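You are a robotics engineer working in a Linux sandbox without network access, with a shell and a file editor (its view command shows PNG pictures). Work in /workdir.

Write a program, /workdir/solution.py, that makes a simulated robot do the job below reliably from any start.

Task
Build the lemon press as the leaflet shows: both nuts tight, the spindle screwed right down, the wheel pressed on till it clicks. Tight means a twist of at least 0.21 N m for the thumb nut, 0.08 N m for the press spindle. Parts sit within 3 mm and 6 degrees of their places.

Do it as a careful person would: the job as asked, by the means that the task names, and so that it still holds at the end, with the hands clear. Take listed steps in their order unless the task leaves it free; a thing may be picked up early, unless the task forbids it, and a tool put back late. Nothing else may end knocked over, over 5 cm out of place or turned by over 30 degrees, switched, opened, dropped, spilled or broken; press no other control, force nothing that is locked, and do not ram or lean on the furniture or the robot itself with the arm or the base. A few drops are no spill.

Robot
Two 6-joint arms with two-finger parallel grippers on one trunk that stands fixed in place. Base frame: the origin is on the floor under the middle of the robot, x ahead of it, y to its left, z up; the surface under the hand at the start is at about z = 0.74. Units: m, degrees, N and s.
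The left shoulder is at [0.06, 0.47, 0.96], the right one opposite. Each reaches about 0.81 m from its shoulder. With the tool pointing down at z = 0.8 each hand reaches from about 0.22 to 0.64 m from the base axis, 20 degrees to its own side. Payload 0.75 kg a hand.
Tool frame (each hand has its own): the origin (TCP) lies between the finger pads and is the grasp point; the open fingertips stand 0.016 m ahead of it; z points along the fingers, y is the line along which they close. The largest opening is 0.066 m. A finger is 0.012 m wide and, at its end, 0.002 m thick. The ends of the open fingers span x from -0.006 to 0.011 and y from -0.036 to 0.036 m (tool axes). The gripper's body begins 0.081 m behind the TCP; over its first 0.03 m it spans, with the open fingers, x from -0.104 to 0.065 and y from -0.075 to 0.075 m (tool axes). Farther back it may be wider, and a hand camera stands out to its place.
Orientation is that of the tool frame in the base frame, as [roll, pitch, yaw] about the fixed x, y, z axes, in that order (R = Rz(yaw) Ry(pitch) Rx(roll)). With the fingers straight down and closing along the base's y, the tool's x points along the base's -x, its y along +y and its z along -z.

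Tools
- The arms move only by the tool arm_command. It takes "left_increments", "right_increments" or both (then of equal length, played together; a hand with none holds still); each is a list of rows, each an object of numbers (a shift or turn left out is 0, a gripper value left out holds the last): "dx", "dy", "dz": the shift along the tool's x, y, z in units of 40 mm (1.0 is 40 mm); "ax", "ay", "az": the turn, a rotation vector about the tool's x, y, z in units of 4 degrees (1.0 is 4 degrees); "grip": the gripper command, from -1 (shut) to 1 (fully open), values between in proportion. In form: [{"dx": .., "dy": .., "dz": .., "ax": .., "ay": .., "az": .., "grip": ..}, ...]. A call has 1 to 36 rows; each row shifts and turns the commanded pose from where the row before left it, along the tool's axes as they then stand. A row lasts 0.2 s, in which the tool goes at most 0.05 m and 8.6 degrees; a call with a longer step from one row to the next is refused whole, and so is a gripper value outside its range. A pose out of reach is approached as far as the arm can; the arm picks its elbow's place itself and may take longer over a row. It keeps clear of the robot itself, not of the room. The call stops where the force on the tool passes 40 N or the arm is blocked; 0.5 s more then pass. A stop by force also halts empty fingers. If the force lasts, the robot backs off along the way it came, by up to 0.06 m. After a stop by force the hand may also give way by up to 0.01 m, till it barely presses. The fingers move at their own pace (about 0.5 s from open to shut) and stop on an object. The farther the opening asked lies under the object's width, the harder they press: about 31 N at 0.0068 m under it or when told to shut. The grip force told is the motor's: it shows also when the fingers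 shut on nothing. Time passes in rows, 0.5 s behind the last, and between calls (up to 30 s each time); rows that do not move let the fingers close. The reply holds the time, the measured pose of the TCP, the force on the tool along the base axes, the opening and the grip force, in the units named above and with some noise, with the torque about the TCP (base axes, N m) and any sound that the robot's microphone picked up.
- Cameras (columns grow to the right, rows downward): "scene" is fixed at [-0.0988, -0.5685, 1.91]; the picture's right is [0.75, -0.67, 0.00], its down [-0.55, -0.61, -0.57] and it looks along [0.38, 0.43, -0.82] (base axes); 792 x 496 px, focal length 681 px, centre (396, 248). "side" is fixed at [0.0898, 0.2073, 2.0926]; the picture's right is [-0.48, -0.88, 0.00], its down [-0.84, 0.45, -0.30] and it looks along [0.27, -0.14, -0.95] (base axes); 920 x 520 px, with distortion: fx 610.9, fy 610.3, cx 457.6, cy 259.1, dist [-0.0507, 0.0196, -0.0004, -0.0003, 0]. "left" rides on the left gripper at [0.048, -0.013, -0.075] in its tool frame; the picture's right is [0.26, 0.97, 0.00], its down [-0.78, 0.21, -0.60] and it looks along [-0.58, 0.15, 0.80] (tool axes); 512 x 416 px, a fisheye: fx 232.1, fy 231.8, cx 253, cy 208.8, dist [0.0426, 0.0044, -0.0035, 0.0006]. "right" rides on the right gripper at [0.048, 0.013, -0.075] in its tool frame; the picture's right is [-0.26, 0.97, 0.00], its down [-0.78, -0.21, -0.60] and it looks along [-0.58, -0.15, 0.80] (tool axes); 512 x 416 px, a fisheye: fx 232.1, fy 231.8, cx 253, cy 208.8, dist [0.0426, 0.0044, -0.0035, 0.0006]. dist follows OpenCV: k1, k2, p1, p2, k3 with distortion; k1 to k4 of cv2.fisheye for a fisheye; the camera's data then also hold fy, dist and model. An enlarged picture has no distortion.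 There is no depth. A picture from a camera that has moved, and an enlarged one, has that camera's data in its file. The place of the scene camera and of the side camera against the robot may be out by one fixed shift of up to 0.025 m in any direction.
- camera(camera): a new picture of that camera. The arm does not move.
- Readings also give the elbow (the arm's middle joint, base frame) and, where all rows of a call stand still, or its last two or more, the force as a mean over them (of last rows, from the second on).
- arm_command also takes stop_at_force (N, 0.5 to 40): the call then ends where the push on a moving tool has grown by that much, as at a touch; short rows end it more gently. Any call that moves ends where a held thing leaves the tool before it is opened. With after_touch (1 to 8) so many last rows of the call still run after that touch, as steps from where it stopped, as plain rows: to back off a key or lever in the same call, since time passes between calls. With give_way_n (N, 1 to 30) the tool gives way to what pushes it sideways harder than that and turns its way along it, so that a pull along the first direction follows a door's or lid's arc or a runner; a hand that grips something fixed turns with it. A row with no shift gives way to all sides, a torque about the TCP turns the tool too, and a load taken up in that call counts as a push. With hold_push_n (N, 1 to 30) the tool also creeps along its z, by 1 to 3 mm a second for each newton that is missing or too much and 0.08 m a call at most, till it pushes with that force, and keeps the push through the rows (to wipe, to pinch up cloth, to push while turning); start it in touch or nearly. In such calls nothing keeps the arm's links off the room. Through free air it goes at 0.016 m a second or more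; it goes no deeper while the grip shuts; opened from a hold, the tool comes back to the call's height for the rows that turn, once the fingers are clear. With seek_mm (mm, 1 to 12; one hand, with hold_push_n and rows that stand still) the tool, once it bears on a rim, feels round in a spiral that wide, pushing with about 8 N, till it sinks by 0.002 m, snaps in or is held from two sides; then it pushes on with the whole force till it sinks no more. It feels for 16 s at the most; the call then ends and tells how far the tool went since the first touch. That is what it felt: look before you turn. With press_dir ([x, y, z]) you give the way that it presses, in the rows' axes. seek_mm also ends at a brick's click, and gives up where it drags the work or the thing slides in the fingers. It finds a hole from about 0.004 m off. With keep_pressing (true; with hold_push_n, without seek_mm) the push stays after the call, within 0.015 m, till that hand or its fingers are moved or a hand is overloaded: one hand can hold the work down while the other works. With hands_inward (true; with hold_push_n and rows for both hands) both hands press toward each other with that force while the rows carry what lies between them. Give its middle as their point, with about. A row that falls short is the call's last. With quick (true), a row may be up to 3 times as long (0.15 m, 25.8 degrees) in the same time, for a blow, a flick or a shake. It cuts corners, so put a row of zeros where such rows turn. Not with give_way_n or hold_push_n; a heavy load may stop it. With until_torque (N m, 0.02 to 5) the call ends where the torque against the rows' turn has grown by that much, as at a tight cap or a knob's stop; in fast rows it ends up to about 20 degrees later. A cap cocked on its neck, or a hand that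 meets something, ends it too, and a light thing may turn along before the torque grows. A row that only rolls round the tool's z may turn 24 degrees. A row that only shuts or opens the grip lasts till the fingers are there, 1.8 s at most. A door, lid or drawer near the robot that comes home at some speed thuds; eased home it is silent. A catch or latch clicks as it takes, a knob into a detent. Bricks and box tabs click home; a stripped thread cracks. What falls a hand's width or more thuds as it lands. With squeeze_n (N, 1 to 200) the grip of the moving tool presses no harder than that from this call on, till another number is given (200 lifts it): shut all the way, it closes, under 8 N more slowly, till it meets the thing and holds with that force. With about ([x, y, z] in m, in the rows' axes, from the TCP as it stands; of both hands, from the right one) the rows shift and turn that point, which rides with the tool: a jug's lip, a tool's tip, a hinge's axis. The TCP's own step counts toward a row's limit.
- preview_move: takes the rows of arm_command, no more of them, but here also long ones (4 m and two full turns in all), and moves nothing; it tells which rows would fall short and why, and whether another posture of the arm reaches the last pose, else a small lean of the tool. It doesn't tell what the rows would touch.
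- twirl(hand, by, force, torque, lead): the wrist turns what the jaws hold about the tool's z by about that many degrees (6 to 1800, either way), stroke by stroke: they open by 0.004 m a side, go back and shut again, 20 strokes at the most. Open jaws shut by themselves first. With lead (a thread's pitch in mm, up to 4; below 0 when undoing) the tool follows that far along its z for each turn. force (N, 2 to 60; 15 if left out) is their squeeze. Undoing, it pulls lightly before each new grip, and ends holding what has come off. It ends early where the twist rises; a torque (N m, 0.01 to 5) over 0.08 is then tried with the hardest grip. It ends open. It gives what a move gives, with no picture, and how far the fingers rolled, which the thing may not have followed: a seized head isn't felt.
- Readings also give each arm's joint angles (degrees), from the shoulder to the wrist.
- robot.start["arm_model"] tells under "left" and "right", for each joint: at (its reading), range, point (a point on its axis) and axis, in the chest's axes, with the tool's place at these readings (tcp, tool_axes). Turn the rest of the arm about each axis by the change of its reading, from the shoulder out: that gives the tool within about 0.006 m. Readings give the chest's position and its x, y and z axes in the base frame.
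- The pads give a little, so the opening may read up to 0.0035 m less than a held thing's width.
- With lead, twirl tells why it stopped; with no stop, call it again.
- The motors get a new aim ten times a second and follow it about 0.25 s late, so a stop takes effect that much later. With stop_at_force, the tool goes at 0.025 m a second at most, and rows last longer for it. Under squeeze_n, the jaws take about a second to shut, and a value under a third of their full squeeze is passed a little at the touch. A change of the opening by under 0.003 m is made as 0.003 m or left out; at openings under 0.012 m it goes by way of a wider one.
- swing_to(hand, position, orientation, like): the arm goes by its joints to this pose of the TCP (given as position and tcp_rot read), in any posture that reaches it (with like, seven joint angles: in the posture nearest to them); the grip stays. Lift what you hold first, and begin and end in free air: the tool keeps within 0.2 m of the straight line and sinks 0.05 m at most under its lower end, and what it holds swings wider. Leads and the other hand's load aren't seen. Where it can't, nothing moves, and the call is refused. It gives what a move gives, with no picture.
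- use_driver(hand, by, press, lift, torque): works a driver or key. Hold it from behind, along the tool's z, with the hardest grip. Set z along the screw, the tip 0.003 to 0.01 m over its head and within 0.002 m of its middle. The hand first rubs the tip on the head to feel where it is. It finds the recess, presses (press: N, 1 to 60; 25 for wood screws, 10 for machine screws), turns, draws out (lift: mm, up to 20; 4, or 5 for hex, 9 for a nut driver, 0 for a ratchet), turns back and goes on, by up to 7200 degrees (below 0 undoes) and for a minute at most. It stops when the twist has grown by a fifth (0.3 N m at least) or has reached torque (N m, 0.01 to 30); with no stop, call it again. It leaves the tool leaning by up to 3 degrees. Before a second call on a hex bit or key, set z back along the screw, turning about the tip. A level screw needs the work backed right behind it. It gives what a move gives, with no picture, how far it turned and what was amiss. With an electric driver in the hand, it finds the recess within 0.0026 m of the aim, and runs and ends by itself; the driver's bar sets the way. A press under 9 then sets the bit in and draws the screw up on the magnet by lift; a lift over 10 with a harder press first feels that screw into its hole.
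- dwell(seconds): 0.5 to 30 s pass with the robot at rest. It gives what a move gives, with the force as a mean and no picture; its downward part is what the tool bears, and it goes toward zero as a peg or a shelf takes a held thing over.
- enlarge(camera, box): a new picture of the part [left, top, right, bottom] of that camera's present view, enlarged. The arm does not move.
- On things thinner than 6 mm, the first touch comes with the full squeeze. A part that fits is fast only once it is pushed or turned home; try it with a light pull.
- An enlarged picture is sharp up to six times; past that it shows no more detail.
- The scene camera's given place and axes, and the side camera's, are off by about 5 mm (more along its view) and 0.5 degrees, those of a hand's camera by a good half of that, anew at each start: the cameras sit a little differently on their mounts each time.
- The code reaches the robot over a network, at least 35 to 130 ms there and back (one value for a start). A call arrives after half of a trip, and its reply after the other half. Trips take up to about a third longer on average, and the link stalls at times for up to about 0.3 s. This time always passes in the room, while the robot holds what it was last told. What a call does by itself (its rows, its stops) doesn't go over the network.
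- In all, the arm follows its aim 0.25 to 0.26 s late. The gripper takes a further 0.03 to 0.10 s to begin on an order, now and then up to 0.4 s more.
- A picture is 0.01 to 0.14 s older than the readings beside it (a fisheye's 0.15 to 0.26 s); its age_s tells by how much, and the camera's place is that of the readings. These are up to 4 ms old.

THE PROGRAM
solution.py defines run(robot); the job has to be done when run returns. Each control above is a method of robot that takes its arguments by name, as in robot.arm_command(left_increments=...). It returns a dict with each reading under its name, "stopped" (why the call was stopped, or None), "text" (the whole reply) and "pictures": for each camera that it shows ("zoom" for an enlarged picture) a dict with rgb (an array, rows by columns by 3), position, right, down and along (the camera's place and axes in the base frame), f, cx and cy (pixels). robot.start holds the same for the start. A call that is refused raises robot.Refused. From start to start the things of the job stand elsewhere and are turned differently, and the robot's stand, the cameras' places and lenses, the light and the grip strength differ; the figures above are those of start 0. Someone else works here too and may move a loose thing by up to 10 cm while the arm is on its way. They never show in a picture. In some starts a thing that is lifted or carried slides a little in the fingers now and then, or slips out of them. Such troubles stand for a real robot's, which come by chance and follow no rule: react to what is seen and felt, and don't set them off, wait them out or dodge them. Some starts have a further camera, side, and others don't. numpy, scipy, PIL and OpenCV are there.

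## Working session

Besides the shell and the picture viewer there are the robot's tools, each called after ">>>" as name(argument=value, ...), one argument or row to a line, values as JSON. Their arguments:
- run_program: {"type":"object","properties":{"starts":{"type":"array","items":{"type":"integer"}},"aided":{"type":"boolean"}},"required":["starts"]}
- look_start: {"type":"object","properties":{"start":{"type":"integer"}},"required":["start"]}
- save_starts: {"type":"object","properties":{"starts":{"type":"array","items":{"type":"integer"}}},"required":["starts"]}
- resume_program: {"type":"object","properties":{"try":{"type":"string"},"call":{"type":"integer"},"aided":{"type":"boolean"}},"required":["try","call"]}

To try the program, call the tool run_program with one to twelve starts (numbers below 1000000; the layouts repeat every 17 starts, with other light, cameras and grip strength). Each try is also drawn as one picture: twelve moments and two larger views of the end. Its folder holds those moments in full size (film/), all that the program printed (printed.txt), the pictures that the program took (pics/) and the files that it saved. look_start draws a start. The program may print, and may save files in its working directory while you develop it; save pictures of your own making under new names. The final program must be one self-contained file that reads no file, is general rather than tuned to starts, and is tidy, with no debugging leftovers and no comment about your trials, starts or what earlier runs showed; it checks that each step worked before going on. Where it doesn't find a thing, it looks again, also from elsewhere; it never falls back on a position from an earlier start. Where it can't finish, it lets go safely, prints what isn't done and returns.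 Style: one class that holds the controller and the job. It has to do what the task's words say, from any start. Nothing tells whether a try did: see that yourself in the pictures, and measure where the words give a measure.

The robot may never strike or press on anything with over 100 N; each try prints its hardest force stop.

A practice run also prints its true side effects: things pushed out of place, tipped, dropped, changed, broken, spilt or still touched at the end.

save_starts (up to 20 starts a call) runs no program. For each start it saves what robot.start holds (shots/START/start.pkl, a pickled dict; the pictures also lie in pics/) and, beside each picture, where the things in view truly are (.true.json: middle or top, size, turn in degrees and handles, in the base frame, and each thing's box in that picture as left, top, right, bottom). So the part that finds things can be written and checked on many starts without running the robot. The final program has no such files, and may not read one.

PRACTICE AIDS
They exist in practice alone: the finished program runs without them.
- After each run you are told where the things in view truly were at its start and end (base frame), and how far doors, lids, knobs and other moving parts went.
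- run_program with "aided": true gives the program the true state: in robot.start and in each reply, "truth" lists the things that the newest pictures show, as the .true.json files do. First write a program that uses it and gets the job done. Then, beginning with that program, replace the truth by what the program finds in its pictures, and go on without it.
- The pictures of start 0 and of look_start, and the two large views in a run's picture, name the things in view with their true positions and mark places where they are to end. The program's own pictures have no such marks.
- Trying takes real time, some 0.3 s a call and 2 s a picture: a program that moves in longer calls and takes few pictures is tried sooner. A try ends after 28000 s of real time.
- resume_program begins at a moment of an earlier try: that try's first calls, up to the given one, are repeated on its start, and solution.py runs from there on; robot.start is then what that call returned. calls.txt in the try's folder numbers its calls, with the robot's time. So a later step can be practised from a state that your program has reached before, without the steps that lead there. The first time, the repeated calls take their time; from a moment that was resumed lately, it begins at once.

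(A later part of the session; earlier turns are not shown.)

```bash
cd /workdir && cat src/20_shapes.py
```

```text
# ------------------------------------------------------------------------------------------------------ shapes
# A shape has sharp edges (points with tangents), upright cylinders whose outline depends on the view, convex
# solids that hide what lies behind them, and a skin of coloured surface points.

PLATE_TOP, ROD_OFFSET, ROD_TOP = 11.8, 93.0, 137.0
PAN_FLOOR, BOSS_TOP, POCKET_RADIUS = 3.0, 15.0, 40.1
STAVE_LENGTH, TUBE_LENGTH, BEAM_HEIGHT, NUT_HEIGHT, HOOP_HEIGHT, RAM_HEIGHT = 64.0, 92.0, 20.0, 12.0, 15.0, 68.0
THREAD_LENGTH, COLLAR_HEIGHT, STUB_TOP, WHEEL_HEIGHT = 46.0, 14.0, 26.0, 25.0
TIP_X, TIP_Z, FINGER_SLOPE, WIDEST = 3.5, 15.1, 0.104, 66.0
MOST_FACES = 18


def new_shape():
    return Record(points=[], tangents=[], cylinders=[], solids=[])


def circle(radius, centre=(0, 0), corners=72):
    angles = (np.arange(corners) + 0.5) * 2 * np.pi / corners
    return np.c_[np.cos(angles), np.sin(angles)] * radius + centre


def rectangle(half_x, half_y, centre=(0, 0), rounding=0.0, corners=24):
    arcs = circle(1.0, corners=corners if rounding else 4)
    return np.sign(arcs) * [half_x - rounding, half_y - rounding] + arcs * rounding + centre


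def turned(outline, angle):
    return np.asarray(outline, float) @ turn("z", angle)[:2, :2].T


def at_height(outline, z):
    return np.c_[outline, np.full(len(outline), z)]


def add_edge(shape, corners, spacing):
    """Samples a chain of straight lines evenly."""
    corners = np.asarray(corners, float)
    steps = np.diff(corners, axis=0)
    along = np.r_[0, np.cumsum(length(steps))]
    count = max(1, round(along[-1] / spacing))
    marks = (np.arange(count) + 0.5) * along[-1] / count
    piece = np.searchsorted(along, marks) - 1
    shape.tangents.append(unit(steps[piece]))
    shape.points.append(corners[piece] + unit(steps[piece]) * (marks - along[piece])[:, None])


def add_rim(shape, outline, z, spacing):
    add_edge(shape, at_height(np.vstack([outline, outline[:1]]), z), spacing)


def add_uprights(shape, outline, bottom, top, spacing):
    for x, y in outline:
        add_edge(shape, [(x, y, bottom), (x, y, top)], spacing)


def add_prism(shape, outline, bottom, top, colour):
    shape.solids.append((np.vstack([at_height(outline, bottom), at_height(outline, top)]), colour))


def add_cylinder(shape, radius, bottom, top, colour, centre=(0, 0), spacing=None):
    add_prism(shape, circle(radius, centre, 16), bottom, top, colour)
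    if spacing:
        for z in np.arange(bottom + spacing / 2, top, spacing):
            shape.cylinders.append((*centre, z, radius))


def add_ring(shape, inner, outer, bottom, top, colour, pieces=16):
    inside, outside = circle(inner / np.cos(np.pi / pieces), corners=pieces), circle(outer, corners=pieces)
    for k in range(pieces):
        add_prism(shape, [inside[k - 1], outside[k - 1], outside[k], inside[k]], bottom, top, colour)


def depth_in(planes, points):
    """How far each point lies inside each solid (points by solids); negative outside."""
    heights = points @ planes[..., :3].reshape(-1, 3).T + planes[..., 3].ravel()
    return -heights.reshape(len(points), *planes.shape[:2]).max(axis=2)


def finish(shape, spacing=4.0):
    """Turns the lists into arrays, the solids into their faces' planes, and samples the skin."""
    shape.points, shape.tangents = (np.vstack(rows + [np.zeros((0, 3))]) for rows in (shape.points, shape.tangents))
    shape.cylinders = np.reshape(shape.cylinders, (-1, 4))
    planes, skin, colours = [], [], []
    for corners, colour in shape.solids:
        hull = ConvexHull(corners)
        faces = np.unique(hull.equations.round(4) + 0.0, axis=0)
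        planes.append(np.resize(faces, (MOST_FACES, 4)))
        for face in faces:
            flat = corners[np.abs(corners @ face[:3] + face[3]) < 0.05]
            middle = flat.mean(axis=0)
            axes = np.linalg.svd(flat - middle)[2][:2]
            reach = np.abs((flat - middle) @ axes.T).max(axis=0)
            ticks = [((np.arange(n) + 0.5) / n * 2 - 1) * r for r, n in zip(reach, np.ceil(2 * reach / spacing))]
            grid = middle + np.array(list(itertools.product(*ticks))) @ axes
            grid = grid[depth_in(faces[None], grid)[:, 0] > -0.1]
            skin.append(np.c_[grid, np.tile(face[:3], (len(grid), 1))])
            colours += [colour] * len(grid)
    shape.planes, skin = np.array(planes), np.vstack(skin)
    outer = depth_in(shape.planes, skin[:, :3] + 0.3 * skin[:, 3:]).max(axis=1) < 0
    shape.skin, shape.normals, shape.colours = skin[outer, :3], skin[outer, 3:], np.array(colours)[outer]
    shape.corners = np.vstack([corners for corners, _ in shape.solids])
    shape.middle = (shape.corners.min(axis=0) + shape.corners.max(axis=0)) / 2
    shape.radius = length(shape.corners - shape.middle).max()
    return shape


def base_shape():
    shape = new_shape()
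    add_rim(shape, rectangle(114.5, 82.5, rounding=11.6), 11.5, 8)
    add_rim(shape, rectangle(115, 83, rounding=12), 1.0, 12)
    add_prism(shape, rectangle(115, 83, rounding=12, corners=12), 0, 11.5, "green")
    for peg in np.vstack([rectangle(45, 74.5), rectangle(74.5, 45)]):
        add_cylinder(shape, 3.8, 11.5, 16.5, "green", peg, 2.5)
        add_rim(shape, circle(3.8, peg), 12, 4)
    for x in (-ROD_OFFSET, ROD_OFFSET):
        add_cylinder(shape, 3.95, 11.5, ROD_TOP - 1, "steel", (x, 0), 5)
        add_rim(shape, circle(3, (x, 0)), ROD_TOP, 2)
    return finish(shape)


def pan_shape():
    shape = new_shape()
    add_rim(shape, rectangle(69.7, 69.7, rounding=9.7), 19.5, 7)
    add_rim(shape, rectangle(70, 70, rounding=10), 0.7, 10)
    add_rim(shape, rectangle(67.7, 67.7, rounding=7.7), 19.5, 10)
    add_prism(shape, rectangle(70, 70, rounding=10, corners=12), 0, PAN_FLOOR, "cream")
    add_cylinder(shape, 35, 0, BOSS_TOP, "cream")
    for angle in range(0, 360, 90):
        add_prism(shape, turned(rectangle(1.2, 63, (68.8, 0)), angle), 0, 19.7, "cream")
    add_prism(shape, rectangle(11.9, 13, (0, -83)), 0, PAN_FLOOR, "cream")
    for side in (-1, 1):
        add_prism(shape, rectangle(1.25, 13, (side * 10.65, -83)), 0, 15, "cream")
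        add_edge(shape, [(side * 11.9, -72, 15), (side * 11.9, -96, 15)], 4)
    add_edge(shape, [(-11.9, -72, 0.3), (-11.9, -96, 0.3), (11.9, -96, 0.3), (11.9, -72, 0.3)], 4)
    for angle in range(90, 450, 36):
        wall = turned(rectangle(1.2, 7.8, (46.4, 0)), angle)
        wedge = np.vstack([turned([(35.3, 9.6), (44.7, 9.6)], angle), turned([(44.7, -9.6), (35.3, -9.6)], angle + 36)])
        for outline in (wall, wedge):
            add_prism(shape, outline, 0, BOSS_TOP, "cream")
            add_rim(shape, outline, BOSS_TOP, 4)
        add_edge(shape, at_height(turned([(35, -7.5), (35, 7.5)], angle), BOSS_TOP), 4)
    return finish(shape)


def rack_shape():
    shape = new_shape()
    outline = rectangle(90, 45)
    add_rim(shape, outline, 19, 6)
    add_rim(shape, outline, 0, 8)
    add_uprights(shape, outline, 1, 18, 6)
    add_prism(shape, outline, 0, 19, "brown")
    for slot in RACK_SLOTS:
        add_rim(shape, rectangle(10.25, 5.9, slot[:2, 3]), 19, 8)
    return finish(shape)


def stave_shape():
    shape = new_shape()
    add_uprights(shape, rectangle(8.8, 4.3), 3, STAVE_LENGTH - 3, 4)
    for z, end in ((2.3, 0.0), (STAVE_LENGTH - 2.3, STAVE_LENGTH)):
        add_rim(shape, rectangle(8.9, 4.4), z, 2)
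        add_rim(shape, rectangle(7.5, 3.0), end, 2)
    shape.solids.append((np.vstack([at_height(rectangle(8.8, 4.3), z) for z in (2.3, STAVE_LENGTH - 2.3)]
                                   + [at_height(rectangle(7.5, 3.0), z) for z in (0, STAVE_LENGTH)]), "wood"))
    return finish(shape, 3)


def hoop_shape():
    shape = new_shape()
    for radius, z in ((49.2, HOOP_HEIGHT), (37.3, HOOP_HEIGHT), (37.3, 12), (49.3, 0), (46.7, 0)):
        add_rim(shape, circle(radius), z, 5)
    add_ring(shape, 37.3, 49.3, 12, HOOP_HEIGHT, "steel", 24)
    add_ring(shape, 46.7, 49.3, 0, 12, "steel", 24)
    return finish(shape)


def ram_shape():
    shape = new_shape()
    add_rim(shape, circle(33.8), 13, 4)
    add_rim(shape, circle(34), 0.5, 4)
    add_rim(shape, circle(13.8), RAM_HEIGHT, 3)
    add_cylinder(shape, 34, 0, 13, "wood", spacing=4)
    add_cylinder(shape, 14, 13, RAM_HEIGHT - 3, "wood", spacing=4)
    add_cylinder(shape, 14, RAM_HEIGHT - 3, RAM_HEIGHT, "steel")
    return finish(shape)


def stand_shape():
    shape = new_shape()
    for outline, top in ((rectangle(52.5, 30, (5, 0)), 6), (rectangle(22.5, 30, (80, 0)), 24)):
        add_rim(shape, outline, top, 5)
        add_prism(shape, outline, 0, top, "brown")
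    add_rim(shape, rectangle(75, 30, (27.5, 0)), 0, 6)
    add_rim(shape, circle(7.5, (80, 0)), 24, 3)
    return finish(shape)


def tube_shape():
    shape = new_shape()
    add_cylinder(shape, 9, 0, TUBE_LENGTH, "steel", spacing=4)
    for radius, z in itertools.product((9, 4.4), (0, TUBE_LENGTH)):
        add_rim(shape, circle(radius), z, 2)
    return finish(shape)


def beam_shape():
    shape = new_shape()
    outline = rectangle(108, 15)
    add_prism(shape, outline, 0, BEAM_HEIGHT, "green")
    add_uprights(shape, outline, 1, BEAM_HEIGHT - 1, 4)
    for z in (0, BEAM_HEIGHT):
        add_rim(shape, outline, z, 4)
        for x, radius in ((-ROD_OFFSET, 4.6), (0, 6.6), (ROD_OFFSET, 4.6)):
            add_rim(shape, circle(radius, (x, 0)), z, 2)
    return finish(shape)


def nut_shape():
    shape = new_shape()
    add_cylinder(shape, 14.9, 1, NUT_HEIGHT - 1, "brass", spacing=2.5)
    add_cylinder(shape, 14, 0, NUT_HEIGHT, "brass")
    for z, rim in ((0, 1), (NUT_HEIGHT, NUT_HEIGHT - 1)):
        add_rim(shape, circle(4.3), z, 1.5)
        add_rim(shape, circle(14.7), rim, 2.5)
    return finish(shape)


def spindle_shape():
    """Its origin lies under the collar, its z points to the stub."""
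    shape = new_shape()
    add_cylinder(shape, 14, 0, COLLAR_HEIGHT, "brass", spacing=2)
    add_cylinder(shape, 5, COLLAR_HEIGHT, STUB_TOP, "steel", spacing=2)
    add_cylinder(shape, 5.7, 3 - THREAD_LENGTH, 0, "steel", spacing=2)
    add_cylinder(shape, 3.5, -THREAD_LENGTH, 0, "steel")
    for radius, z in ((13.8, 0.3), (13.8, COLLAR_HEIGHT - 0.3), (4.8, STUB_TOP - 0.2), (3.5, -THREAD_LENGTH)):
        add_rim(shape, circle(radius), z, 2)
    return finish(shape, 3)


def wheel_shape():
    shape = new_shape()
    add_cylinder(shape, 12, 0, WHEEL_HEIGHT, "red", spacing=2.5)
    add_rim(shape, circle(11.6), WHEEL_HEIGHT - 0.4, 2)
    add_ring(shape, 33.6, 41.4, 0.8, 9.2, "red")
    for radius, z in itertools.product((33.8, 41.2), (1, 9)):
        add_rim(shape, circle(radius), z, 4)
    return finish(shape)


def finger_shape(side):
    """A finger on the tool's positive or negative y, with the jaws shut."""
    def inner(x, z):
        return x, side * FINGER_SLOPE * (TIP_Z - z), z

    def outer(x, z):
        return x, side * min(1.6 + 0.455 * (TIP_Z - z), 27), z

    shape = new_shape()
    blade = [(-1.45, TIP_Z), (8.5, TIP_Z), (18.6, -36), (-19.9, -36)]
    knuckle = [(18.6, -36), (28, -45), (29, -53), (22, -62), (-22, -62), (-27, -55), (-19.9, -36)]
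    for outline in (blade, knuckle, rectangle(20, 7, (0, -68))):
        shape.solids.append((np.array([face(x, z) for x, z in outline for face in (inner, outer)]), "dark"))
    add_edge(shape, [outer(16.4, -25), outer(8.5, TIP_Z)], 1.5)
    add_edge(shape, [inner(*blade[3]), inner(*blade[0]), inner(*blade[1])], 1.5)
    return finish(shape)


def palm_shape(side):
    """The rail, the motor, the hand camera and the bracket behind the fingers."""
    shape = new_shape()
    for outline, front, back in ((rectangle(20, 75), -74, -101), (rectangle(32, 27, (-9, 0)), -89, -215),
                                 (rectangle(23, 13, (43, 13 * side)), -68, -93),
                                 (rectangle(40, 23, (-78, 0)), -95, -143)):
        add_prism(shape, outline, back, front, "dark")
    return finish(shape, 8)


RACK_SLOTS = [shift(34 * k, y, 5) for y in (-26, 26) for k in range(-2, 3)]
STAND_SLOTS = [shift(x, 0, 6) for x in (-27.5, 27.5)]
```

```bash
cd /workdir && cat src/30_belief.py src/40_vision.py
```

```text
# ---------------------------------------------------------------------------------------------- the controller

CAMERA_MOUNT = {"left": pose_of([48.2, -12.8, -74.7, -31.15, -24.0, 72.45]),
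                "right": pose_of([48.2, 12.8, -74.7, -25.7, -33.35, 100.8])}
OFFSET_SPREAD = np.array([1.8, 0.8, 0.8, 4.0, 2.5, 2.5])
PLAY = np.array([0.06, 0.08, 0.08, 0.1, 0.12, 0.12])
RESTING = np.array([1, 1, 0.002, 0.002, 0.002, 1])


class PressBuilder:
    class Trouble(Exception):
        """A step did not work out."""

    def __init__(self, robot):
        self.robot = robot
        self.covariance = np.zeros((0, 0))
        self.bodies = []
        self.shapes = {"base": base_shape(), "pan": pan_shape(), "rack": rack_shape(), "stave": stave_shape(),
                       "hoop": hoop_shape(), "ram": ram_shape(), "stand": stand_shape(), "tube": tube_shape(),
                       "beam": beam_shape(), "nut": nut_shape(), "spindle": spindle_shape(), "wheel": wheel_shape()}
        self.arms = {side: self.add_arm(side) for side in ("left", "right")}
        self.scene = self.add_body("scene", None, self.given_pose(robot.start["pictures"]["scene"]),
                                   [12, 12, 14, 0.5, 0.5, 0.5])
        self.note(robot.start)

    # ------------------------------------------------------------------------------------------------- belief

    def add_states(self, spread):
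        first, count = len(self.covariance), len(spread)
        self.covariance = np.pad(self.covariance, (0, count))
        self.covariance[first:, first:] = np.diag(np.square(spread))
        return slice(first, first + count)

    def add_body(self, kind, parent, pose, spread, shape=None):
        """Adds a thing whose pose is given against its parent: another body, an arm, or None for the room."""
        body = Record(kind=kind, shape=shape or self.shapes.get(kind), parent=parent, pose=pose,
                      states=self.add_states(spread))
        self.bodies.append(body)
        return body

    def add_arm(self, side):
        """An arm's foot and camera sit a little off, and its joints differ from their readings by offsets and play."""
        arm = Record(kind="arm", side=side, errors=np.zeros(12), joints=np.zeros(6), opening=WIDEST, held=None,
                     aim=None, aim_known=False, heading=np.zeros(6), trim=np.zeros((2, 6)),
                     states=self.add_states(np.r_[OFFSET_SPREAD, PLAY]))
        arm.parent = self.add_body("foot", None, shift(*SHOULDER[side]), [4, 4, 3, 0.4, 0.4, 0])
        arm.camera = self.add_body("camera", arm, CAMERA_MOUNT[side], [2.5, 2.5, 2.5, 0.6, 0.6, 0.6])
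        arm.palm = self.add_body("palm", arm, np.eye(4), np.zeros(6), palm_shape(-1 if side == "left" else 1))
        arm.fingers = [self.add_body("finger", arm, np.eye(4), np.zeros(6), finger_shape(sign)) for sign in (-1, 1)]
        return arm

    @staticmethod
    def misplacement(arm):
        """The motion that takes an arm from where it is meant to stand to where it stands."""
        return arm.parent.pose @ shift(*-SHOULDER[arm.side])

    def pose_for(self, arm, joints):
        """Where the tool truly is when the joints read so."""
        return self.misplacement(arm) @ tool_pose(arm.side, joints + arm.errors[:6] + arm.errors[6:])

    def joints_for(self, arm, pose):
        """What the joints read when the tool truly is there; None if it is out of reach."""
        joints = solve_joints(arm.side, invert(self.misplacement(arm)) @ pose)
        return None if joints is None else joints - arm.errors[:6] - arm.errors[6:]

    def where(self, body):
        """The believed pose in the base frame; for an arm that of its tool."""
        if body is None:
            return np.eye(4)
        return self.pose_for(body, body.joints) if body.kind == "arm" else self.where(body.parent) @ body.pose

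    def sensitivity(self, body):
        """The body's twist in the base frame for a unit of each state."""
        matrix = np.zeros((6, len(self.covariance)))
        while body is not None:
            if body.kind == "arm":
                twists = joint_twists(body.side, body.joints + body.errors[:6])
                matrix[:, body.states] = np.tile(adjoint(self.misplacement(body)) @ twists, 2)
            else:
                matrix[:, body.states] = adjoint(self.where(body))
            body = body.parent
        return matrix

    def relative_sensitivity(self, body, other):
        """The same for the body's motion against another, in the body's own axes."""
        return adjoint(invert(self.where(body))) @ (self.sensitivity(body) - self.sensitivity(other))

    def correct(self, change):
        for arm in self.arms.values():
            arm.errors = arm.errors + change[arm.states]
        for body in self.bodies:
            if change[body.states].any():
                body.pose = body.pose @ pose_of(change[body.states])

    def put(self, body, parent, pose, spread):
        """Starts the belief about a body afresh; the spread is given in the parent's axes."""
        body.parent, body.pose = parent, pose
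        self.covariance[body.states] = 0
        self.covariance[:, body.states] = 0
        self.loosen(body, spread)

    def loosen(self, body, spread):
        axes = np.kron(np.eye(2), body.pose[:3, :3])
        self.covariance[body.states, body.states] += axes.T @ np.diag(np.square(spread)) @ axes

    def note(self, reply):
        """Takes over the readings of a reply."""
        for side, arm in self.arms.items():
            pose = shift(*np.multiply(reply[side + "_position"], 1000))
            pose[:3, :3] = Rotation.from_euler("xyz", reply[side + "_tcp_rot"], degrees=True).as_matrix()
            joints = solve_joints(side, pose)
            self.set_joints(arm, np.delete(reply[side + "_joint angles"], 2) if joints is None else joints)
            if arm.aim is None or reply.get("stopped"):
                arm.aim, arm.aim_known = arm.joints, False
            arm.opening, arm.grip_force = reply[side + "_grip_width"] * 1000, reply[side + "_grip_force"]
            for sign, finger in zip((-1, 1), arm.fingers):
                finger.pose = shift(y=sign * arm.opening / 2)
        return reply

    def set_joints(self, arm, joints):
        """What is known of the joints' play fades as they move."""
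        kept = np.full(6, np.exp(-np.abs(joints - arm.joints).max() / 15))
        play = np.arange(6, 12) + arm.states.start
        arm.joints = joints
        arm.errors[6:] *= kept
        self.covariance[play] *= kept[:, None]
        self.covariance[:, play] *= kept
        self.covariance[play, play] += (1 - kept ** 2) * PLAY ** 2

    # ------------------------------------------------------------------------------------------------- vision

    @staticmethod
    def given_pose(picture):
        pose = shift(*np.multiply(picture["position"], 1000))
        pose[:3, :3] = Rotation.from_matrix(np.c_[picture["right"], picture["down"], picture["along"]]).as_matrix()
        return pose

    def make_view(self, picture, camera):
        image = np.log(picture["rgb"].astype(np.float32) + 25)
        return Record(picture=picture, camera=camera, image=cv2.GaussianBlur(image, (0, 0), 0.7), slopes={})

    @staticmethod
    def project(picture, points):
        """Pixels for points given in the camera's axes."""
        flat = points[..., :2]
        if picture.get("model") == "fisheye":
            angle = np.arctan2(length(flat), points[..., 2])
            flat = unit(flat) * (angle * np.polyval([*picture["dist"][::-1], 1], angle ** 2))[..., None]
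        else:
            flat = flat / np.maximum(points[..., 2:], 1e-6)
        return flat * [picture["f"], picture.get("fy", picture["f"])] + [picture["cx"], picture["cy"]]

    @staticmethod
    def in_frame(picture, pixels):
        height, width = picture["rgb"].shape[:2]
        inside = np.all((pixels > 4) & (pixels < [width - 5, height - 5]), axis=-1)
        if picture.get("model") == "fisheye":
            inside &= length(pixels - [picture["cx"], picture["cy"]]) < 0.49 * width
        return inside

    @staticmethod
    def blocked(planes, points, eye, margin):
        """Which points cannot be seen from the eye, for solids that are grown by the margin."""
        normals, size = planes[..., :3].reshape(-1, 3).T, (len(points), *planes.shape[:2])
        room = (margin - planes[..., 3].ravel() - points @ normals).reshape(size)
        rate = ((eye - points) @ normals).reshape(size)
        cross = room / np.where(rate == 0, 1e-9, rate)
        return np.any(np.where(rate < 0, cross, 0).max(axis=2) < np.where(rate >= 0, cross, 1).min(axis=2), axis=1)

    def screens(self, camera, body):
        """The shapes that may stand between a camera and a body, as (shape, pose, margin)."""
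        eye, middle = self.where(camera)[:3, 3], place_points(self.where(body), body.shape.middle)
        found = []
        for other in self.bodies:
            if other.shape is None or other is body or (other.kind == "palm" and other.parent is camera.parent):
                continue
            pose = self.where(other)
            centre = place_points(pose, other.shape.middle)
            share = np.clip((centre - eye) @ (middle - eye) / length(middle - eye) ** 2, 0, 1)
            if length(eye + share * (middle - eye) - centre) < other.shape.radius + share * body.shape.radius:
                found.append((other.shape, pose, 1.0 if other.kind in ("finger", "palm") else -0.3))
        return found

    def visible(self, view, shape, pose, points, screens):
        """Which points of a shape show in the view, with the shape at a pose in the camera's axes."""
        seen = self.in_frame(view.picture, self.project(view.picture, place_points(pose, points)))
        camera = self.where(view.camera)
        for other, other_pose, margin in [(shape, camera @ pose, -0.35)] + screens:
            to_other = invert(other_pose) @ camera
            seen[seen] = ~self.blocked(other.planes, place_points(to_other @ pose, points[seen]), to_other[:3, 3], margin)
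        return seen

    def edges(self, view, shape, pose, screens):
        """The points and tangents of the shape's edges and outlines that show in the view."""
        eye = invert(pose)[:3, 3]
        points, tangents = [shape.points], [shape.tangents]
        toward = eye[:2] - shape.cylinders[:, :2]
        spread = np.arccos(np.minimum(shape.cylinders[:, 3] / length(toward), 1))
        for sign in (-1, 1):
            angle = np.arctan2(toward[:, 1], toward[:, 0]) + sign * spread
            points.append(shape.cylinders[:, :3] + shape.cylinders[:, 3:] * np.c_[np.cos(angle), np.sin(angle), 0 * angle])
            tangents.append(np.tile(UP, (len(angle), 1)))
        points, tangents = np.vstack(points), np.vstack(tangents)
        keep = length(np.cross(unit(points - eye), tangents)) > 0.15
        keep[keep] = self.visible(view, shape, pose, points[keep], screens)
        return points[keep], tangents[keep]

    def pixel_flow(self, view, pose, points):
        """The points' pixels, and how these move for a unit of each twist of the shape."""
        pixels = self.project(view.picture, place_points(pose, points))
        moved = [self.project(view.picture, place_points(pose @ pose_of(step), points)) for step in 0.01 * np.eye(6)]
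        return pixels, (np.stack(moved, axis=2) - pixels[..., None]) / 0.01

    def pixel_normals(self, view, pose, points, tangents):
        along = unit(self.project(view.picture, place_points(pose, points + 0.02 * tangents))
                     - self.project(view.picture, place_points(pose, points)))
        return along[:, ::-1] * [-1, 1]

    @staticmethod
    def slopes(view, blur):
        """The strength of the picture's edges across eight directions, less what all directions share."""
        if blur not in view.slopes:
            image = cv2.GaussianBlur(view.image, (0, 0), 0.6 * blur)
            across, down = cv2.Sobel(image, -1, 1, 0) / 8, cv2.Sobel(image, -1, 0, 1) / 8
            maps = np.stack([length(across * float(np.cos(a)) + down * float(np.sin(a))) for a in np.arange(8) * np.pi / 8])
            maps = maps / (maps.max(axis=0) + 0.06 / blur)
            view.slopes[blur] = maps - maps.mean(axis=0)
        return view.slopes[blur]

    def search_edges(self, view, pose, points, tangents, root):
        """Searches the likely poses (pose + root @ offset) on ever finer grids for the best overlap of edges."""
        pick = np.linspace(0, len(points) - 1, min(len(points), 160)).astype(int)
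        points, tangents = points[pick], tangents[pick]
        height, width = view.image.shape[:2]
        offset, reach = np.zeros(6), None
        while True:
            here = pose @ pose_of(root @ offset)
            pixels, flow = self.pixel_flow(view, here, points)
            normals = self.pixel_normals(view, here, points, tangents)
            if reach is None:
                _, spread, axes = np.linalg.svd((flow @ root).reshape(-1, 6) / np.sqrt(len(points)), full_matrices=False)
                reach = 3 * spread
            if reach.max() < 4:
                return offset
            step = next(s for s in (2, 3, 4, 6, 8, 12, 16, 24, 32, 64) if np.prod(2 * (reach // s) + 1) < 30000 or s == 64)
            ticks = [np.arange(-(r // step), r // step + 1) * step / max(s, 1e-9) for r, s in zip(reach, spread)]
            trials = np.stack(np.meshgrid(*ticks), axis=-1).reshape(-1, 6) @ axes
            moved = (trials @ (flow @ root).reshape(-1, 6).T + pixels.ravel() + 0.5).astype(np.int32)
            direction = np.round(np.arctan2(normals[:, 1], normals[:, 0]) * 8 / np.pi).astype(int) % 8
            score = self.slopes(view, step)[direction, moved[:, 1::2].clip(0, height - 1), moved[:, ::2].clip(0, width - 1)]
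            offset = offset + trials[np.argmax(score.mean(axis=1) - 0.004 * np.sum((offset + trials) ** 2, axis=1))]
            reach = np.minimum(reach, 1.5 * step if step > 2 else 0)

    @staticmethod
    def match_edges(view, pixels, normals, spread):
        """For each point, the distance along its normal to the likeliest edge, and that edge's strength."""
        reach = int(2 * spread) + 2
        ticks = np.arange(-reach - 1, reach + 2)
        profile = 0
        for aside in (-1.5, 0, 1.5):
            at = (pixels + aside * normals[:, ::-1] * [1, -1])[:, None] + ticks[:, None] * normals[:, None]
            profile += cv2.remap(view.image, at.astype(np.float32), None, cv2.INTER_LINEAR, borderMode=cv2.BORDER_REPLICATE)
        slope = length(profile[:, 2:] - profile[:, :-2]) / 6
        before, here, after = slope[:, :-2], slope[:, 1:-1], slope[:, 2:]
        score = ((here >= before) & (here > after)) * np.minimum(here, 0.2) * np.exp(-0.5 * (ticks[2:-2] / spread) ** 2)
        rows, best = np.arange(len(pixels)), score.argmax(axis=1)
        before, here, after = before[rows, best], here[rows, best], after[rows, best]
        fraction = np.clip(0.5 * (before - after) / np.minimum(before - 2 * here + after, -1e-9), -0.5, 0.5)
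        return ticks[2:-2][best] + fraction, np.clip((here - 0.012) / 0.04, 0, 1) * (score[rows, best] > 0)

    def fit(self, view, body):
        """Fits a body's edges to a view, within what the belief allows; None if too little of it shows."""
        start = invert(self.where(view.camera)) @ self.where(body)
        screens = self.screens(view.camera, body)
        points, tangents = self.edges(view, body.shape, start, screens)
        if len(points) < 15:
            return None
        matrix = self.relative_sensitivity(body, view.camera)
        floor = np.square(np.r_[[0.12] * 3, [0.15 / body.shape.radius / RADIAN] * 3])
        root = np.linalg.cholesky(matrix @ self.covariance @ matrix.T + np.diag(floor))
        offset = self.search_edges(view, start, points, tangents, root)
        for spread in (3.0, 2.0, 1.5, 1.2):
            pose = start @ pose_of(root @ offset)
            if spread > 1.8:
                points, tangents = self.edges(view, body.shape, pose, screens)
                if len(points) < 15:
                    return None
            pixels, flow = self.pixel_flow(view, pose, points)
            normals = self.pixel_normals(view, pose, points, tangents)
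            distance, strength = self.match_edges(view, pixels, normals, spread)
            flow = np.einsum("ni,nij->nj", normals, flow)
            noise = np.hypot(0.35, 0.25 * length(flow[:, :3]))
            flow, step = flow @ root, np.zeros(6)
            for tolerance in np.geomspace(spread, 0.5 * spread, 4):
                miss = (distance - flow @ step) / np.maximum(tolerance, 1.5 * noise)
                weight = strength / (1 + miss ** 2) ** 2 / noise ** 2 * min(0.4, 60 / len(points))
                information = flow.T @ (flow * weight[:, None]) + np.eye(6)
                step = np.linalg.solve(information, flow.T @ (weight * distance) - offset)
            offset = offset + step
        agreeing = (np.abs(distance - flow @ step) < 2 * noise) & (strength > 0.1)
        return Record(pose=start @ pose_of(root @ offset), offset=offset, information=information,
                      gain=np.linalg.solve(root, matrix @ self.covariance).T, share=agreeing.mean(), count=len(points))

    def observe(self, view, body):
        """Updates the belief from a body's edges in a view. True if it was seen where it should be."""
        for _ in range(3):
            fit = self.fit(view, body)
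            if fit is None or fit.share < 0.4 or length(fit.offset) > 7:
                return False
            before = self.where(view.camera), self.where(body)
            self.correct(fit.gain @ fit.offset)
            if np.abs(twist_between(invert(before[0]) @ before[1], fit.pose)).max() < 4:
                break
        self.covariance -= fit.gain @ (np.eye(6) - np.linalg.inv(fit.information)) @ fit.gain.T
        return True
```

```bash
cd /workdir && cat src/50_motion.py build.py dev0.py exp5.py off.py an.py t16.py
```

```text
    # ------------------------------------------------------------------------------------------------- motion

    @staticmethod
    def leads(arm, joints):
        """How far the aim has to lead each joint to overcome friction and weight: moving down, and moving up."""
        links = link_poses(arm.side, joints)
        lever = np.mean([length((links[k][:3, 3] - SHOULDER[arm.side])[:2]) for k in (3, 6)])
        elbow = (links[2][:2, 3] - SHOULDER[arm.side][:2]) @ links[0][:2, 0]
        down = [-0.08, -0.95 - 0.0018 * elbow - 0.0022 * lever, -0.6, -0.09, -0.16, -0.12]
        return np.array([down, [0.08, -0.27, -0.05, 0.09, 0.16, 0.12]]) + arm.trim

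    def aims_along(self, arm, path):
        """The aims that make the joints follow a path of joint readings, one for each row."""
        aims, aim, last = [], arm.aim, arm.joints
        for joints in path:
            moving = np.abs(joints - last) > 0.04
            arm.heading = np.where(moving, np.sign(joints - last), arm.heading)
            down, up = self.leads(arm, joints)
            lead = np.where(arm.heading > 0, up, down)
            if not aims and abs((last + lead - aim)[1]) > 0.8 and moving[1]:
                aims.append(np.where(moving, last + 0.85 * lead + 0.15 * (aim - last), aim))
            aim, last = np.where(moving, joints + lead, aim), np.where(moving, joints, last)
            aims.append(aim)
        return aims

    @staticmethod
    def rows_to(arm, aim):
        """The rows of arm_command that take the arm's aim to other joint angles."""
        for count in itertools.count(1):
            poses = [tool_pose(arm.side, joints) for joints in np.linspace(arm.aim, aim, count + 1)]
            steps = np.array([twist_between(*pair) for pair in zip(poses, poses[1:])])
            if length(steps[:, :3]).max() < 49 and length(steps[:, 3:]).max() < 8.5:
                arm.aim = aim
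                return [dict(zip(("dx", "dy", "dz", "ax", "ay", "az"), (step / [40, 40, 40, 4, 4, 4]).tolist()))
                        for step in steps]

    def play(self, moves, opening=None, **options):
        """Moves arms through their aims, given as (arm, aims), and raises Trouble if the robot stops the call."""
        rows = {arm.side: [row for aim in aims for row in self.rows_to(arm, aim)] for arm, aims in moves}
        count = max(map(len, rows.values()))
        for side_rows in rows.values():
            side_rows += [{"dx": 0.0}] * (count - len(side_rows))
            if opening is not None:
                side_rows[0] = dict(side_rows[0], grip=float(np.clip(2 * opening / WIDEST - 1, -1, 1)))
        for first in range(0, count, 36):
            reply = self.note(self.robot.arm_command(
                **{side + "_increments": side_rows[first:first + 36] for side, side_rows in rows.items()}, **options))
            if reply["stopped"]:
                raise self.Trouble(f"the arm was stopped: {reply['stopped']}")
        return reply

    def follow(self, arm, path, opening=None, rest=0, **options):
        aims = self.aims_along(arm, path)
        return self.play([(arm, aims + aims[-1:] * rest)], opening, **options)

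    def set_grip(self, arm, opening, **options):
        return self.play([(arm, [arm.aim])], opening, **options)

    @staticmethod
    def sweep(side, start, end, speed=38.0):
        """Joint angles for each row of a smooth move; the speed is the most millimetres in a row."""
        samples = [tool_pose(side, joints) for joints in np.linspace(start, end, 5)]
        steps = np.array([twist_between(*pair) for pair in zip(samples, samples[1:])])
        count = int(4 * max(length(steps[:, :3]).max() / speed, length(steps[:, 3:]).max() / 7.5)) + 2
        pace = np.minimum(np.minimum(np.arange(count) + 1, count - np.arange(count)), 2.0)
        return list(start + np.outer(np.cumsum(pace) / pace.sum(), end - start))

    def line(self, arm, start, end, speed):
        """Joint readings for each row of a straight move of the tool."""
        step = twist_between(start, end)
        count = int(max(length(step[:3]) / speed, length(step[3:]) / 4)) + 1
        path = [self.joints_for(arm, start @ pose_of(step * (k + 1) / count)) for k in range(count)]
        if any(joints is None for joints in path):
            raise self.Trouble("a pose is out of reach")
        return path

    def learn_friction(self, arm, before):
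        """After a free move: adapts the leads to how far the joints that moved have stayed behind their aims."""
        moved = arm.joints - before
        for joint in np.flatnonzero((np.abs(moved) > 0.25) & (np.sign(moved) == arm.heading)):
            way = int(moved[joint] > 0)
            miss = (arm.aim - arm.joints - self.leads(arm, arm.joints)[way])[joint]
            arm.trim[way, joint] += 0.25 * np.clip(miss, -0.4, 0.4)

    def settle(self, arm, goal, tolerance=0.6, spot=(0, 0, 0), tries=4):
        """Corrects the tool's pose until a spot in the tool's axes lies within the tolerance sideways."""
        target = self.line(arm, goal, goal, 1)[0]
        for _ in range(tries):
            miss = place_points(goal - self.where(arm), np.asarray(spot, float))
            if length(miss * [1, 1, 0.4]) < tolerance and length(twist_between(goal, self.where(arm))[3:]) < tolerance + 0.3:
                break
            error, before = target - arm.joints, arm.joints
            wanted = np.abs(error) > [0.03, 0.08, 0.05, 0.06, 0.06, 0.15]
            down, up = self.leads(arm, target)
            reversed_aim = target + np.where(error > 0, up, down)
            onward = np.sign(error) == arm.heading
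            aim = np.where(wanted, np.where(onward, arm.aim + error, reversed_aim), arm.aim)
            arm.heading = np.where(wanted, np.sign(error), arm.heading)
            self.play([(arm, [aim])])
            self.learn_friction(arm, before)

    def slide(self, arm, goal, speed=12.0, **options):
        """Moves the tool straight to a pose."""
        return self.follow(arm, self.line(arm, self.where(arm), goal, speed), **options)

    def renew_aim(self, arm):
        """In free air: tells the robot the arm's aim outright, after a call that has left it unknown."""
        if not arm.aim_known:
            pose = tool_pose(arm.side, arm.aim)
            self.note(self.robot.swing_to(hand=arm.side, position=(pose[:3, 3] / 1000).tolist(),
                                          orientation=Rotation.from_matrix(pose[:3, :3]).as_euler("xyz", True).tolist(),
                                          like=np.insert(arm.aim, 2, 0).tolist()))
            arm.aim_known = True

import glob,sys
def core(): return ''.join(open(f).read() for f in sorted(glob.glob('/workdir/src/*.py')))
if __name__=='__main__':
    s=core(); open('/workdir/core.py','w').write(s)
    if len(sys.argv)>1: open('/workdir/solution.py','w').write(s+''.join('\n\n'+open(f).read() for f in sys.argv[1:] if f!='final'))
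import pickle, time, traceback
class Spy:
    """records every call"""
    def __init__(s,robot): s._r=robot; s.start=robot.start; s.Refused=robot.Refused; s.rec=[]; s.tag='start'; s.keep('start',{},robot.start); s.t=0
    def keep(s,name,k,r):
        d={a:v for a,v in r.items() if a!='pictures'}; d['call']=name; d['args']=k; d['tag']=s.tag
        d['pictures']={c:dict(p,rgb=cv2.imencode('.png',p['rgb'])[1]) for c,p in r.get('pictures',{}).items()}; s.rec.append(d); s.t=r.get('time_s',getattr(s,'t',0))
    def __getattr__(s,name):
        def f(**k):
            r=getattr(s._r,name)(**k); s.keep(name,k,r); return r
        return f
    def save(s): pickle.dump(s.rec,open('rec.pkl','wb'))
LOG=open('log.txt','w') if __name__!='offline' else None
def log(*a): print(*a,file=LOG,flush=True)
np.set_printoptions(precision=2,suppress=True,linewidth=200)
def run(robot):
    spy=Spy(robot); b=PressBuilder(spy); t0=time.time()
    def go(arm,T,**k):
        q0=arm.joints; q=b.joints_for(arm,T); b.follow(arm,b.sweep(arm.side,arm.joints,q),rest=1,**k); log(arm.side,(arm.joints-q),(b.where(arm)-T)[:3,3]); b.learn_friction(arm,q0)
    try:
        park=lambda a: leaning(a.side,SHOULDER[a.side]+[190,0,70])
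        for a in b.arms.values(): b.renew_aim(a); go(a,park(a))
        spy.tag='scene'; spy.camera(camera='scene')
        for a in b.arms.values():
            s=1 if a.side=='left' else -1; spy.tag='survey'
            for (x,y,z),tilt,tw in (((340,440,1010),12,0),((350,250,1010),12,0),((310,90,1000),15,0),((400,60,960),10,70*s),((380,160,960),0,-75*s),((460,140,950),38,0)):
                go(a,leaning(a.side,(x,y*s,z),tilt,tw)); spy.camera(camera=a.side)
            T=leaning(a.side,(380,100*s,960),10,0); go(a,T)
            for k in range(5):
                T=shift(*np.random.default_rng(k).normal(0,3,2),-8 if k<3 else 3)@T; b.slide(a,T); n=len(spy.rec); e0=(b.where(a)-T)[:3,3]; b.settle(a,T); log('settle',e0,len(spy.rec)-n,(b.where(a)-T)[:3,3])
            go(a,park(a)); log(a.trim)
    except Exception: log(traceback.format_exc()); print('EXC')
    spy.save(); print(time.time()-t0)
# offline helpers on top of core
import subprocess; subprocess.run(['python3','/workdir/build.py'])
from core import *
import core,an,time,pickle
from mont import mont
from plot import scat
def rgbpic(p): return dict(p,rgb=p['bgr'][...,::-1])
def tpose(t,dz=0): return on_table(t['centre'][0]*1e3,t['centre'][1]*1e3,t['yaw'])@shift(z=dz)
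def from_truth(b,truth,sd=2):
    th={}
    for t in truth: th.setdefault(t['name'],[]).append(t)
    S=RESTING*[sd,sd,1,1,1,sd/2]; W={}
    def add(k,T,parent=None,s=S): W.setdefault(k,[]).append(b.add_body(k,parent,T,s)); return W[k][-1]
    add('base',tpose(th['press base'][0])); add('pan',tpose(th['juice pan'][0])@shift(y=13))
    for n,k in(('hoop','hoop'),('press ram','ram')):
        if n in th: add(k,tpose(th[n][0]))
    if len(th.get('stave',[]))==10:
        c=np.mean([t['centre'] for t in th['stave']],0)*1e3; r=add('rack',on_table(c[0],c[1],th['stave'][0]['yaw']))
        for s in RACK_SLOTS: add('stave',s,r,[.4,.4,.1,.2,.2,1])
    if len(th.get('spacer tube',[]))==2:
        c=np.mean([t['centre'] for t in th['spacer tube']],0)*1e3; r=add('stand',on_table(c[0],c[1],th['spacer tube'][0]['yaw']))
        for s in STAND_SLOTS: add('tube',s,r,[.4,.4,.1,.2,.2,1])
    return W
def draw(b,view,bodies=None,scale=2,col=(255,0,255),im=None):
    if im is None:
        im=cv2.resize(view.picture['rgb'][...,::-1],None,fx=scale,fy=scale,interpolation=cv2.INTER_CUBIC); im=np.clip(255*(im/255.)**.75,0,255).astype(np.uint8)
    for o in bodies or b.bodies:
        if o.shape is None or o.kind=='palm': continue
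        T=invert(b.where(view.camera))@b.where(o); P,t=b.edges(view,o.shape,T,b.screens(view.camera,o))
        for u in (b.project(view.picture,place_points(T,P))+.5)*scale-.5: cv2.circle(im,(int(u[0]*16),int(u[1]*16)),12,col,-1,cv2.LINE_AA,4)
    return im
def fake(rec):
    st=dict(rec[0]); st['pictures']={k:rgbpic(p) for k,p in st['pictures'].items()}; return PressBuilder(Record(start=st))
import pickle,cv2,numpy as np
from mont import mont
from scipy.spatial.transform import Rotation as Rot
np.set_printoptions(precision=4,suppress=True,linewidth=160)
def load(run,n='rec.pkl'):
    rec=pickle.load(open(f'/workdir/runs/{run}/{n}','rb'))
    last=None
    for d in rec:
        for p in d['pictures'].values(): p['bgr']=cv2.imdecode(p['rgb'],1)[...,::-1].copy()
        if 'left_position' in d: last=d
        d['read']=last
    return rec
def pics(rec,tag): return [list(d['pictures'].values())[0] for d in rec if d['tag']==tag and d['pictures']]
def proj(p,P):
    d=np.asarray(P,float)-p['position']; x,y,z=d@p['right'],d@p['down'],d@p['along']
    if p.get('model')=='fisheye':
        r=np.hypot(x,y)+1e-12; t=np.arctan2(r,z); k=p['dist']; td=t*(1+k[0]*t**2+k[1]*t**4+k[2]*t**6+k[3]*t**8)
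        return np.stack([p['cx']+p['f']*x/r*td,p['cy']+p['fy']*y/r*td],-1)
    return np.stack([p['cx']+p['f']*x/z,p['cy']+p['f']*y/z],-1)
def rect(p,c,yaw,z,hx,hy,res,grid=0.01):
    u=np.arange(-hx,hx+1e-9,res); v=np.arange(hy,-hy-1e-9,-res); U,V=np.meshgrid(u,v); a=np.radians(yaw)
    P=np.stack([c[0]+U*np.cos(a)-V*np.sin(a),c[1]+U*np.sin(a)+V*np.cos(a),U*0+z],-1)
    m=proj(p,P).astype(np.float32); im=cv2.remap(p['bgr'],m[...,0],m[...,1],cv2.INTER_CUBIC)
    if grid:
        o=im.copy()
        for g in np.arange(-30,31)*grid:
            x=int(round((g+hx)/res)); y=int(round((hy-g)/res)); col=(0,0,255) if abs(g)<1e-6 else (0,255,255)
            cv2.line(o,(x,0),(x,im.shape[0]),col,1); cv2.line(o,(0,y),(im.shape[1],y),col,1)
        im=cv2.addWeighted(im,0.75,o,0.25,0)
    return im
def unproj(p,uv,z):
    d=p['along']+p['right']*(uv[0]-p['cx'])/p['f']+p['down']*(uv[1]-p['cy'])/p['f']
    return p['position']+d*(z-p['position'][2])/d[2]
from off import *
S={}
for st in range(9):
    rec=an.load(f'010_start{st}'); b=fake(rec); W=from_truth(b,rec[0]['truth']); order=W['base']+W.get('rack',[])+W['pan']+W.get('stand',[])+W.get('hoop',[])+W.get('ram',[]); line={'left':[],'right':[]}
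    for d in rec[1:]:
        if 'left_position' in d: b.note(d)
        if d['tag']!='survey' or not d['pictures']: continue
        h=d['args']['camera']; arm=b.arms[h]; v=b.make_view(rgbpic(d['pictures'][h]),arm.camera)
        ok=[o for o in order if length(b.where(o)[:3,3]-b.where(arm.camera)[:3,3])<520 and b.observe(v,o)]
        I=np.log(v.picture['rgb'].astype(float)+8); F=np.dstack([I[...,0]-I[...,1],I[...,2]-I[...,1],I[...,1]]); m=(F[...,1]-F[...,0]>.12)&(F[...,2]>4)&(F[...,1]>-.12)
        t=np.median(F[m],0); line[h].append(t)
        for o in ok+([*W['stave']] if W['rack'][0] in ok else [])+([*W['tube']] if W['stand'][0] in ok else []):
            T=invert(b.where(v.camera))@b.where(o); vis=b.visible(v,o.shape,T,o.shape.skin,b.screens(v.camera,o)); u=(b.project(v.picture,place_points(T,o.shape.skin[vis]))+.5).astype(int)
            up=o.shape.normals[vis,2]>.5; f=F[u[:,1],u[:,0]]-t
            for k,mm in(('top',up),('side',~up)):
                if mm.sum()>8: S.setdefault(o.kind+k,[]).append(f[mm][np.linspace(0,mm.sum()-1,20).astype(int)])
        if h=='right' and len(line[h])==2 or h=='left' and len(line[h])==3:
            f=F-t; red=cv2.erode(((f[...,0]>1.0)&(f[...,1]>-.45)&(F[...,2]+F[...,0]>4.6)).astype(np.uint8),None)>0; yel=cv2.erode(((f[...,1]<-.6)&(f[...,0]<.65)&(f[...,0]>.2)&(f[...,2]>-.6)).astype(np.uint8),None)>0
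            for k,mm in(('red',red),('yel',yel)):
                if mm.sum()>20: S.setdefault(k,[]).append(f[mm][np.linspace(0,mm.sum()-1,20).astype(int)])
    print(st,*[f'{np.mean(a,0).round(2)}+-{np.std(a,0).round(2)}' for a in line.values()],[a.errors[3].round(1) for a in b.arms.values()])
for k,a in S.items(): a=np.vstack(a); print(k.ljust(10),*np.percentile(a,[10,50,90],axis=0).T.round(2))
```

View /workdir/start0/pics/000_scene.png

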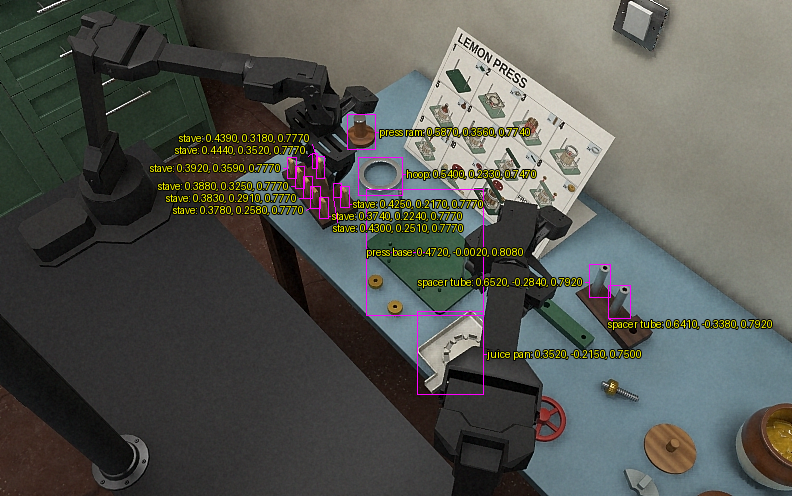

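```bash
cd /workdir && cat mont.py plot.py && ls v | head -100 && ls runs && ls runs/010_start0 && ls runs/010_start0/pics | head -30
```

```text
import sys,cv2,numpy as np
def mont(files,out,cols=2,scale=1.0,label=True):
    ims=[cv2.imread(f) if isinstance(f,str) else f for f in files]
    ims=[cv2.resize(a,None,fx=scale,fy=scale,interpolation=cv2.INTER_AREA if scale<1 else cv2.INTER_CUBIC) for a in ims]
    h=max(a.shape[0] for a in ims); w=max(a.shape[1] for a in ims)
    rows=(len(ims)+cols-1)//cols
    M=np.zeros((rows*h,cols*w,3),np.uint8)
    for i,a in enumerate(ims):
        y,x=i//cols*h,i%cols*w
        M[y:y+a.shape[0],x:x+a.shape[1]]=a
        if label and isinstance(files[i],str): cv2.putText(M,files[i].split('/')[-1][:-4],(x+3,y+14),0,0.45,(0,255,255),1)
    cv2.imwrite(out,M)
if __name__=='__main__':
    mont(sys.argv[4:],sys.argv[1],int(sys.argv[2]),float(sys.argv[3]))
import cv2,numpy as np
def scat(x,y,c=None,t='',W=260,H=200):
    im=np.full((H,W,3),255,np.uint8); x=np.asarray(x,float);y=np.asarray(y,float)
    if len(x)==0: return im
    a,b,p,q=x.min(),x.max()+1e-9,y.min(),y.max()+1e-9
    for i in range(len(x)):
        v=0 if c is None else float(np.clip(c[i],-1,1)); col=(int(128-127*v),60,int(128+127*v))
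        cv2.circle(im,(int(36+(x[i]-a)/(b-a)*(W-44)),int(H-18-(y[i]-p)/(q-p)*(H-38))),2,col,-1)
    for s,o in((t,(40,11)),(f'{q:.2f}',(0,22)),(f'{p:.2f}',(0,H-16)),(f'{a:.2f}',(30,H-3)),(f'{b:.2f}',(W-40,H-3))): cv2.putText(im,s,o,0,.36,(0,0,0),1)
    cv2.rectangle(im,(0,0),(W-1,H-1),(200,200,200)); return im
008_start13.pkl
008_start5.pkl
008_start9.pkl
a.png
b.png
c.png
fing.pkl
kin.pkl
scenes0.png
scenes12.png
scenes6.png
002_start9
003_start9
004_start13
004_start5
004_start9
005_start9
006_start9
007_start9
008_start13
008_start3
008_start5
008_start9
009_start5
010_start0
010_start1
010_start2
010_start3
010_start4
010_start5
010_start6
010_start7
010_start8
calls.txt
film
film.png
log.txt
pics
printed.txt
rec.pkl
solution.py
000_left.json
000_left.png
000_right.json
000_right.png
000_scene.json
000_scene.png
000_side.json
000_side.png
006_scene.json
006_scene.png
008_left.json
008_left.png
010_left.json
010_left.png
013_left.json
013_left.png
015_left.json
015_left.png
018_left.json
018_left.png
020_left.json
020_left.png
052_right.json
052_right.png
054_right.json
054_right.png
057_right.json
057_right.png
059_right.json
059_right.png
```

```bash
cd /workdir && python3 mont.py v/a.png 4 0.9 $(ls runs/010_start4/pics/*_left.png | tail -6) $(ls runs/010_start4/pics/*_right.png | tail -6)
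```

```text
(no output)
```

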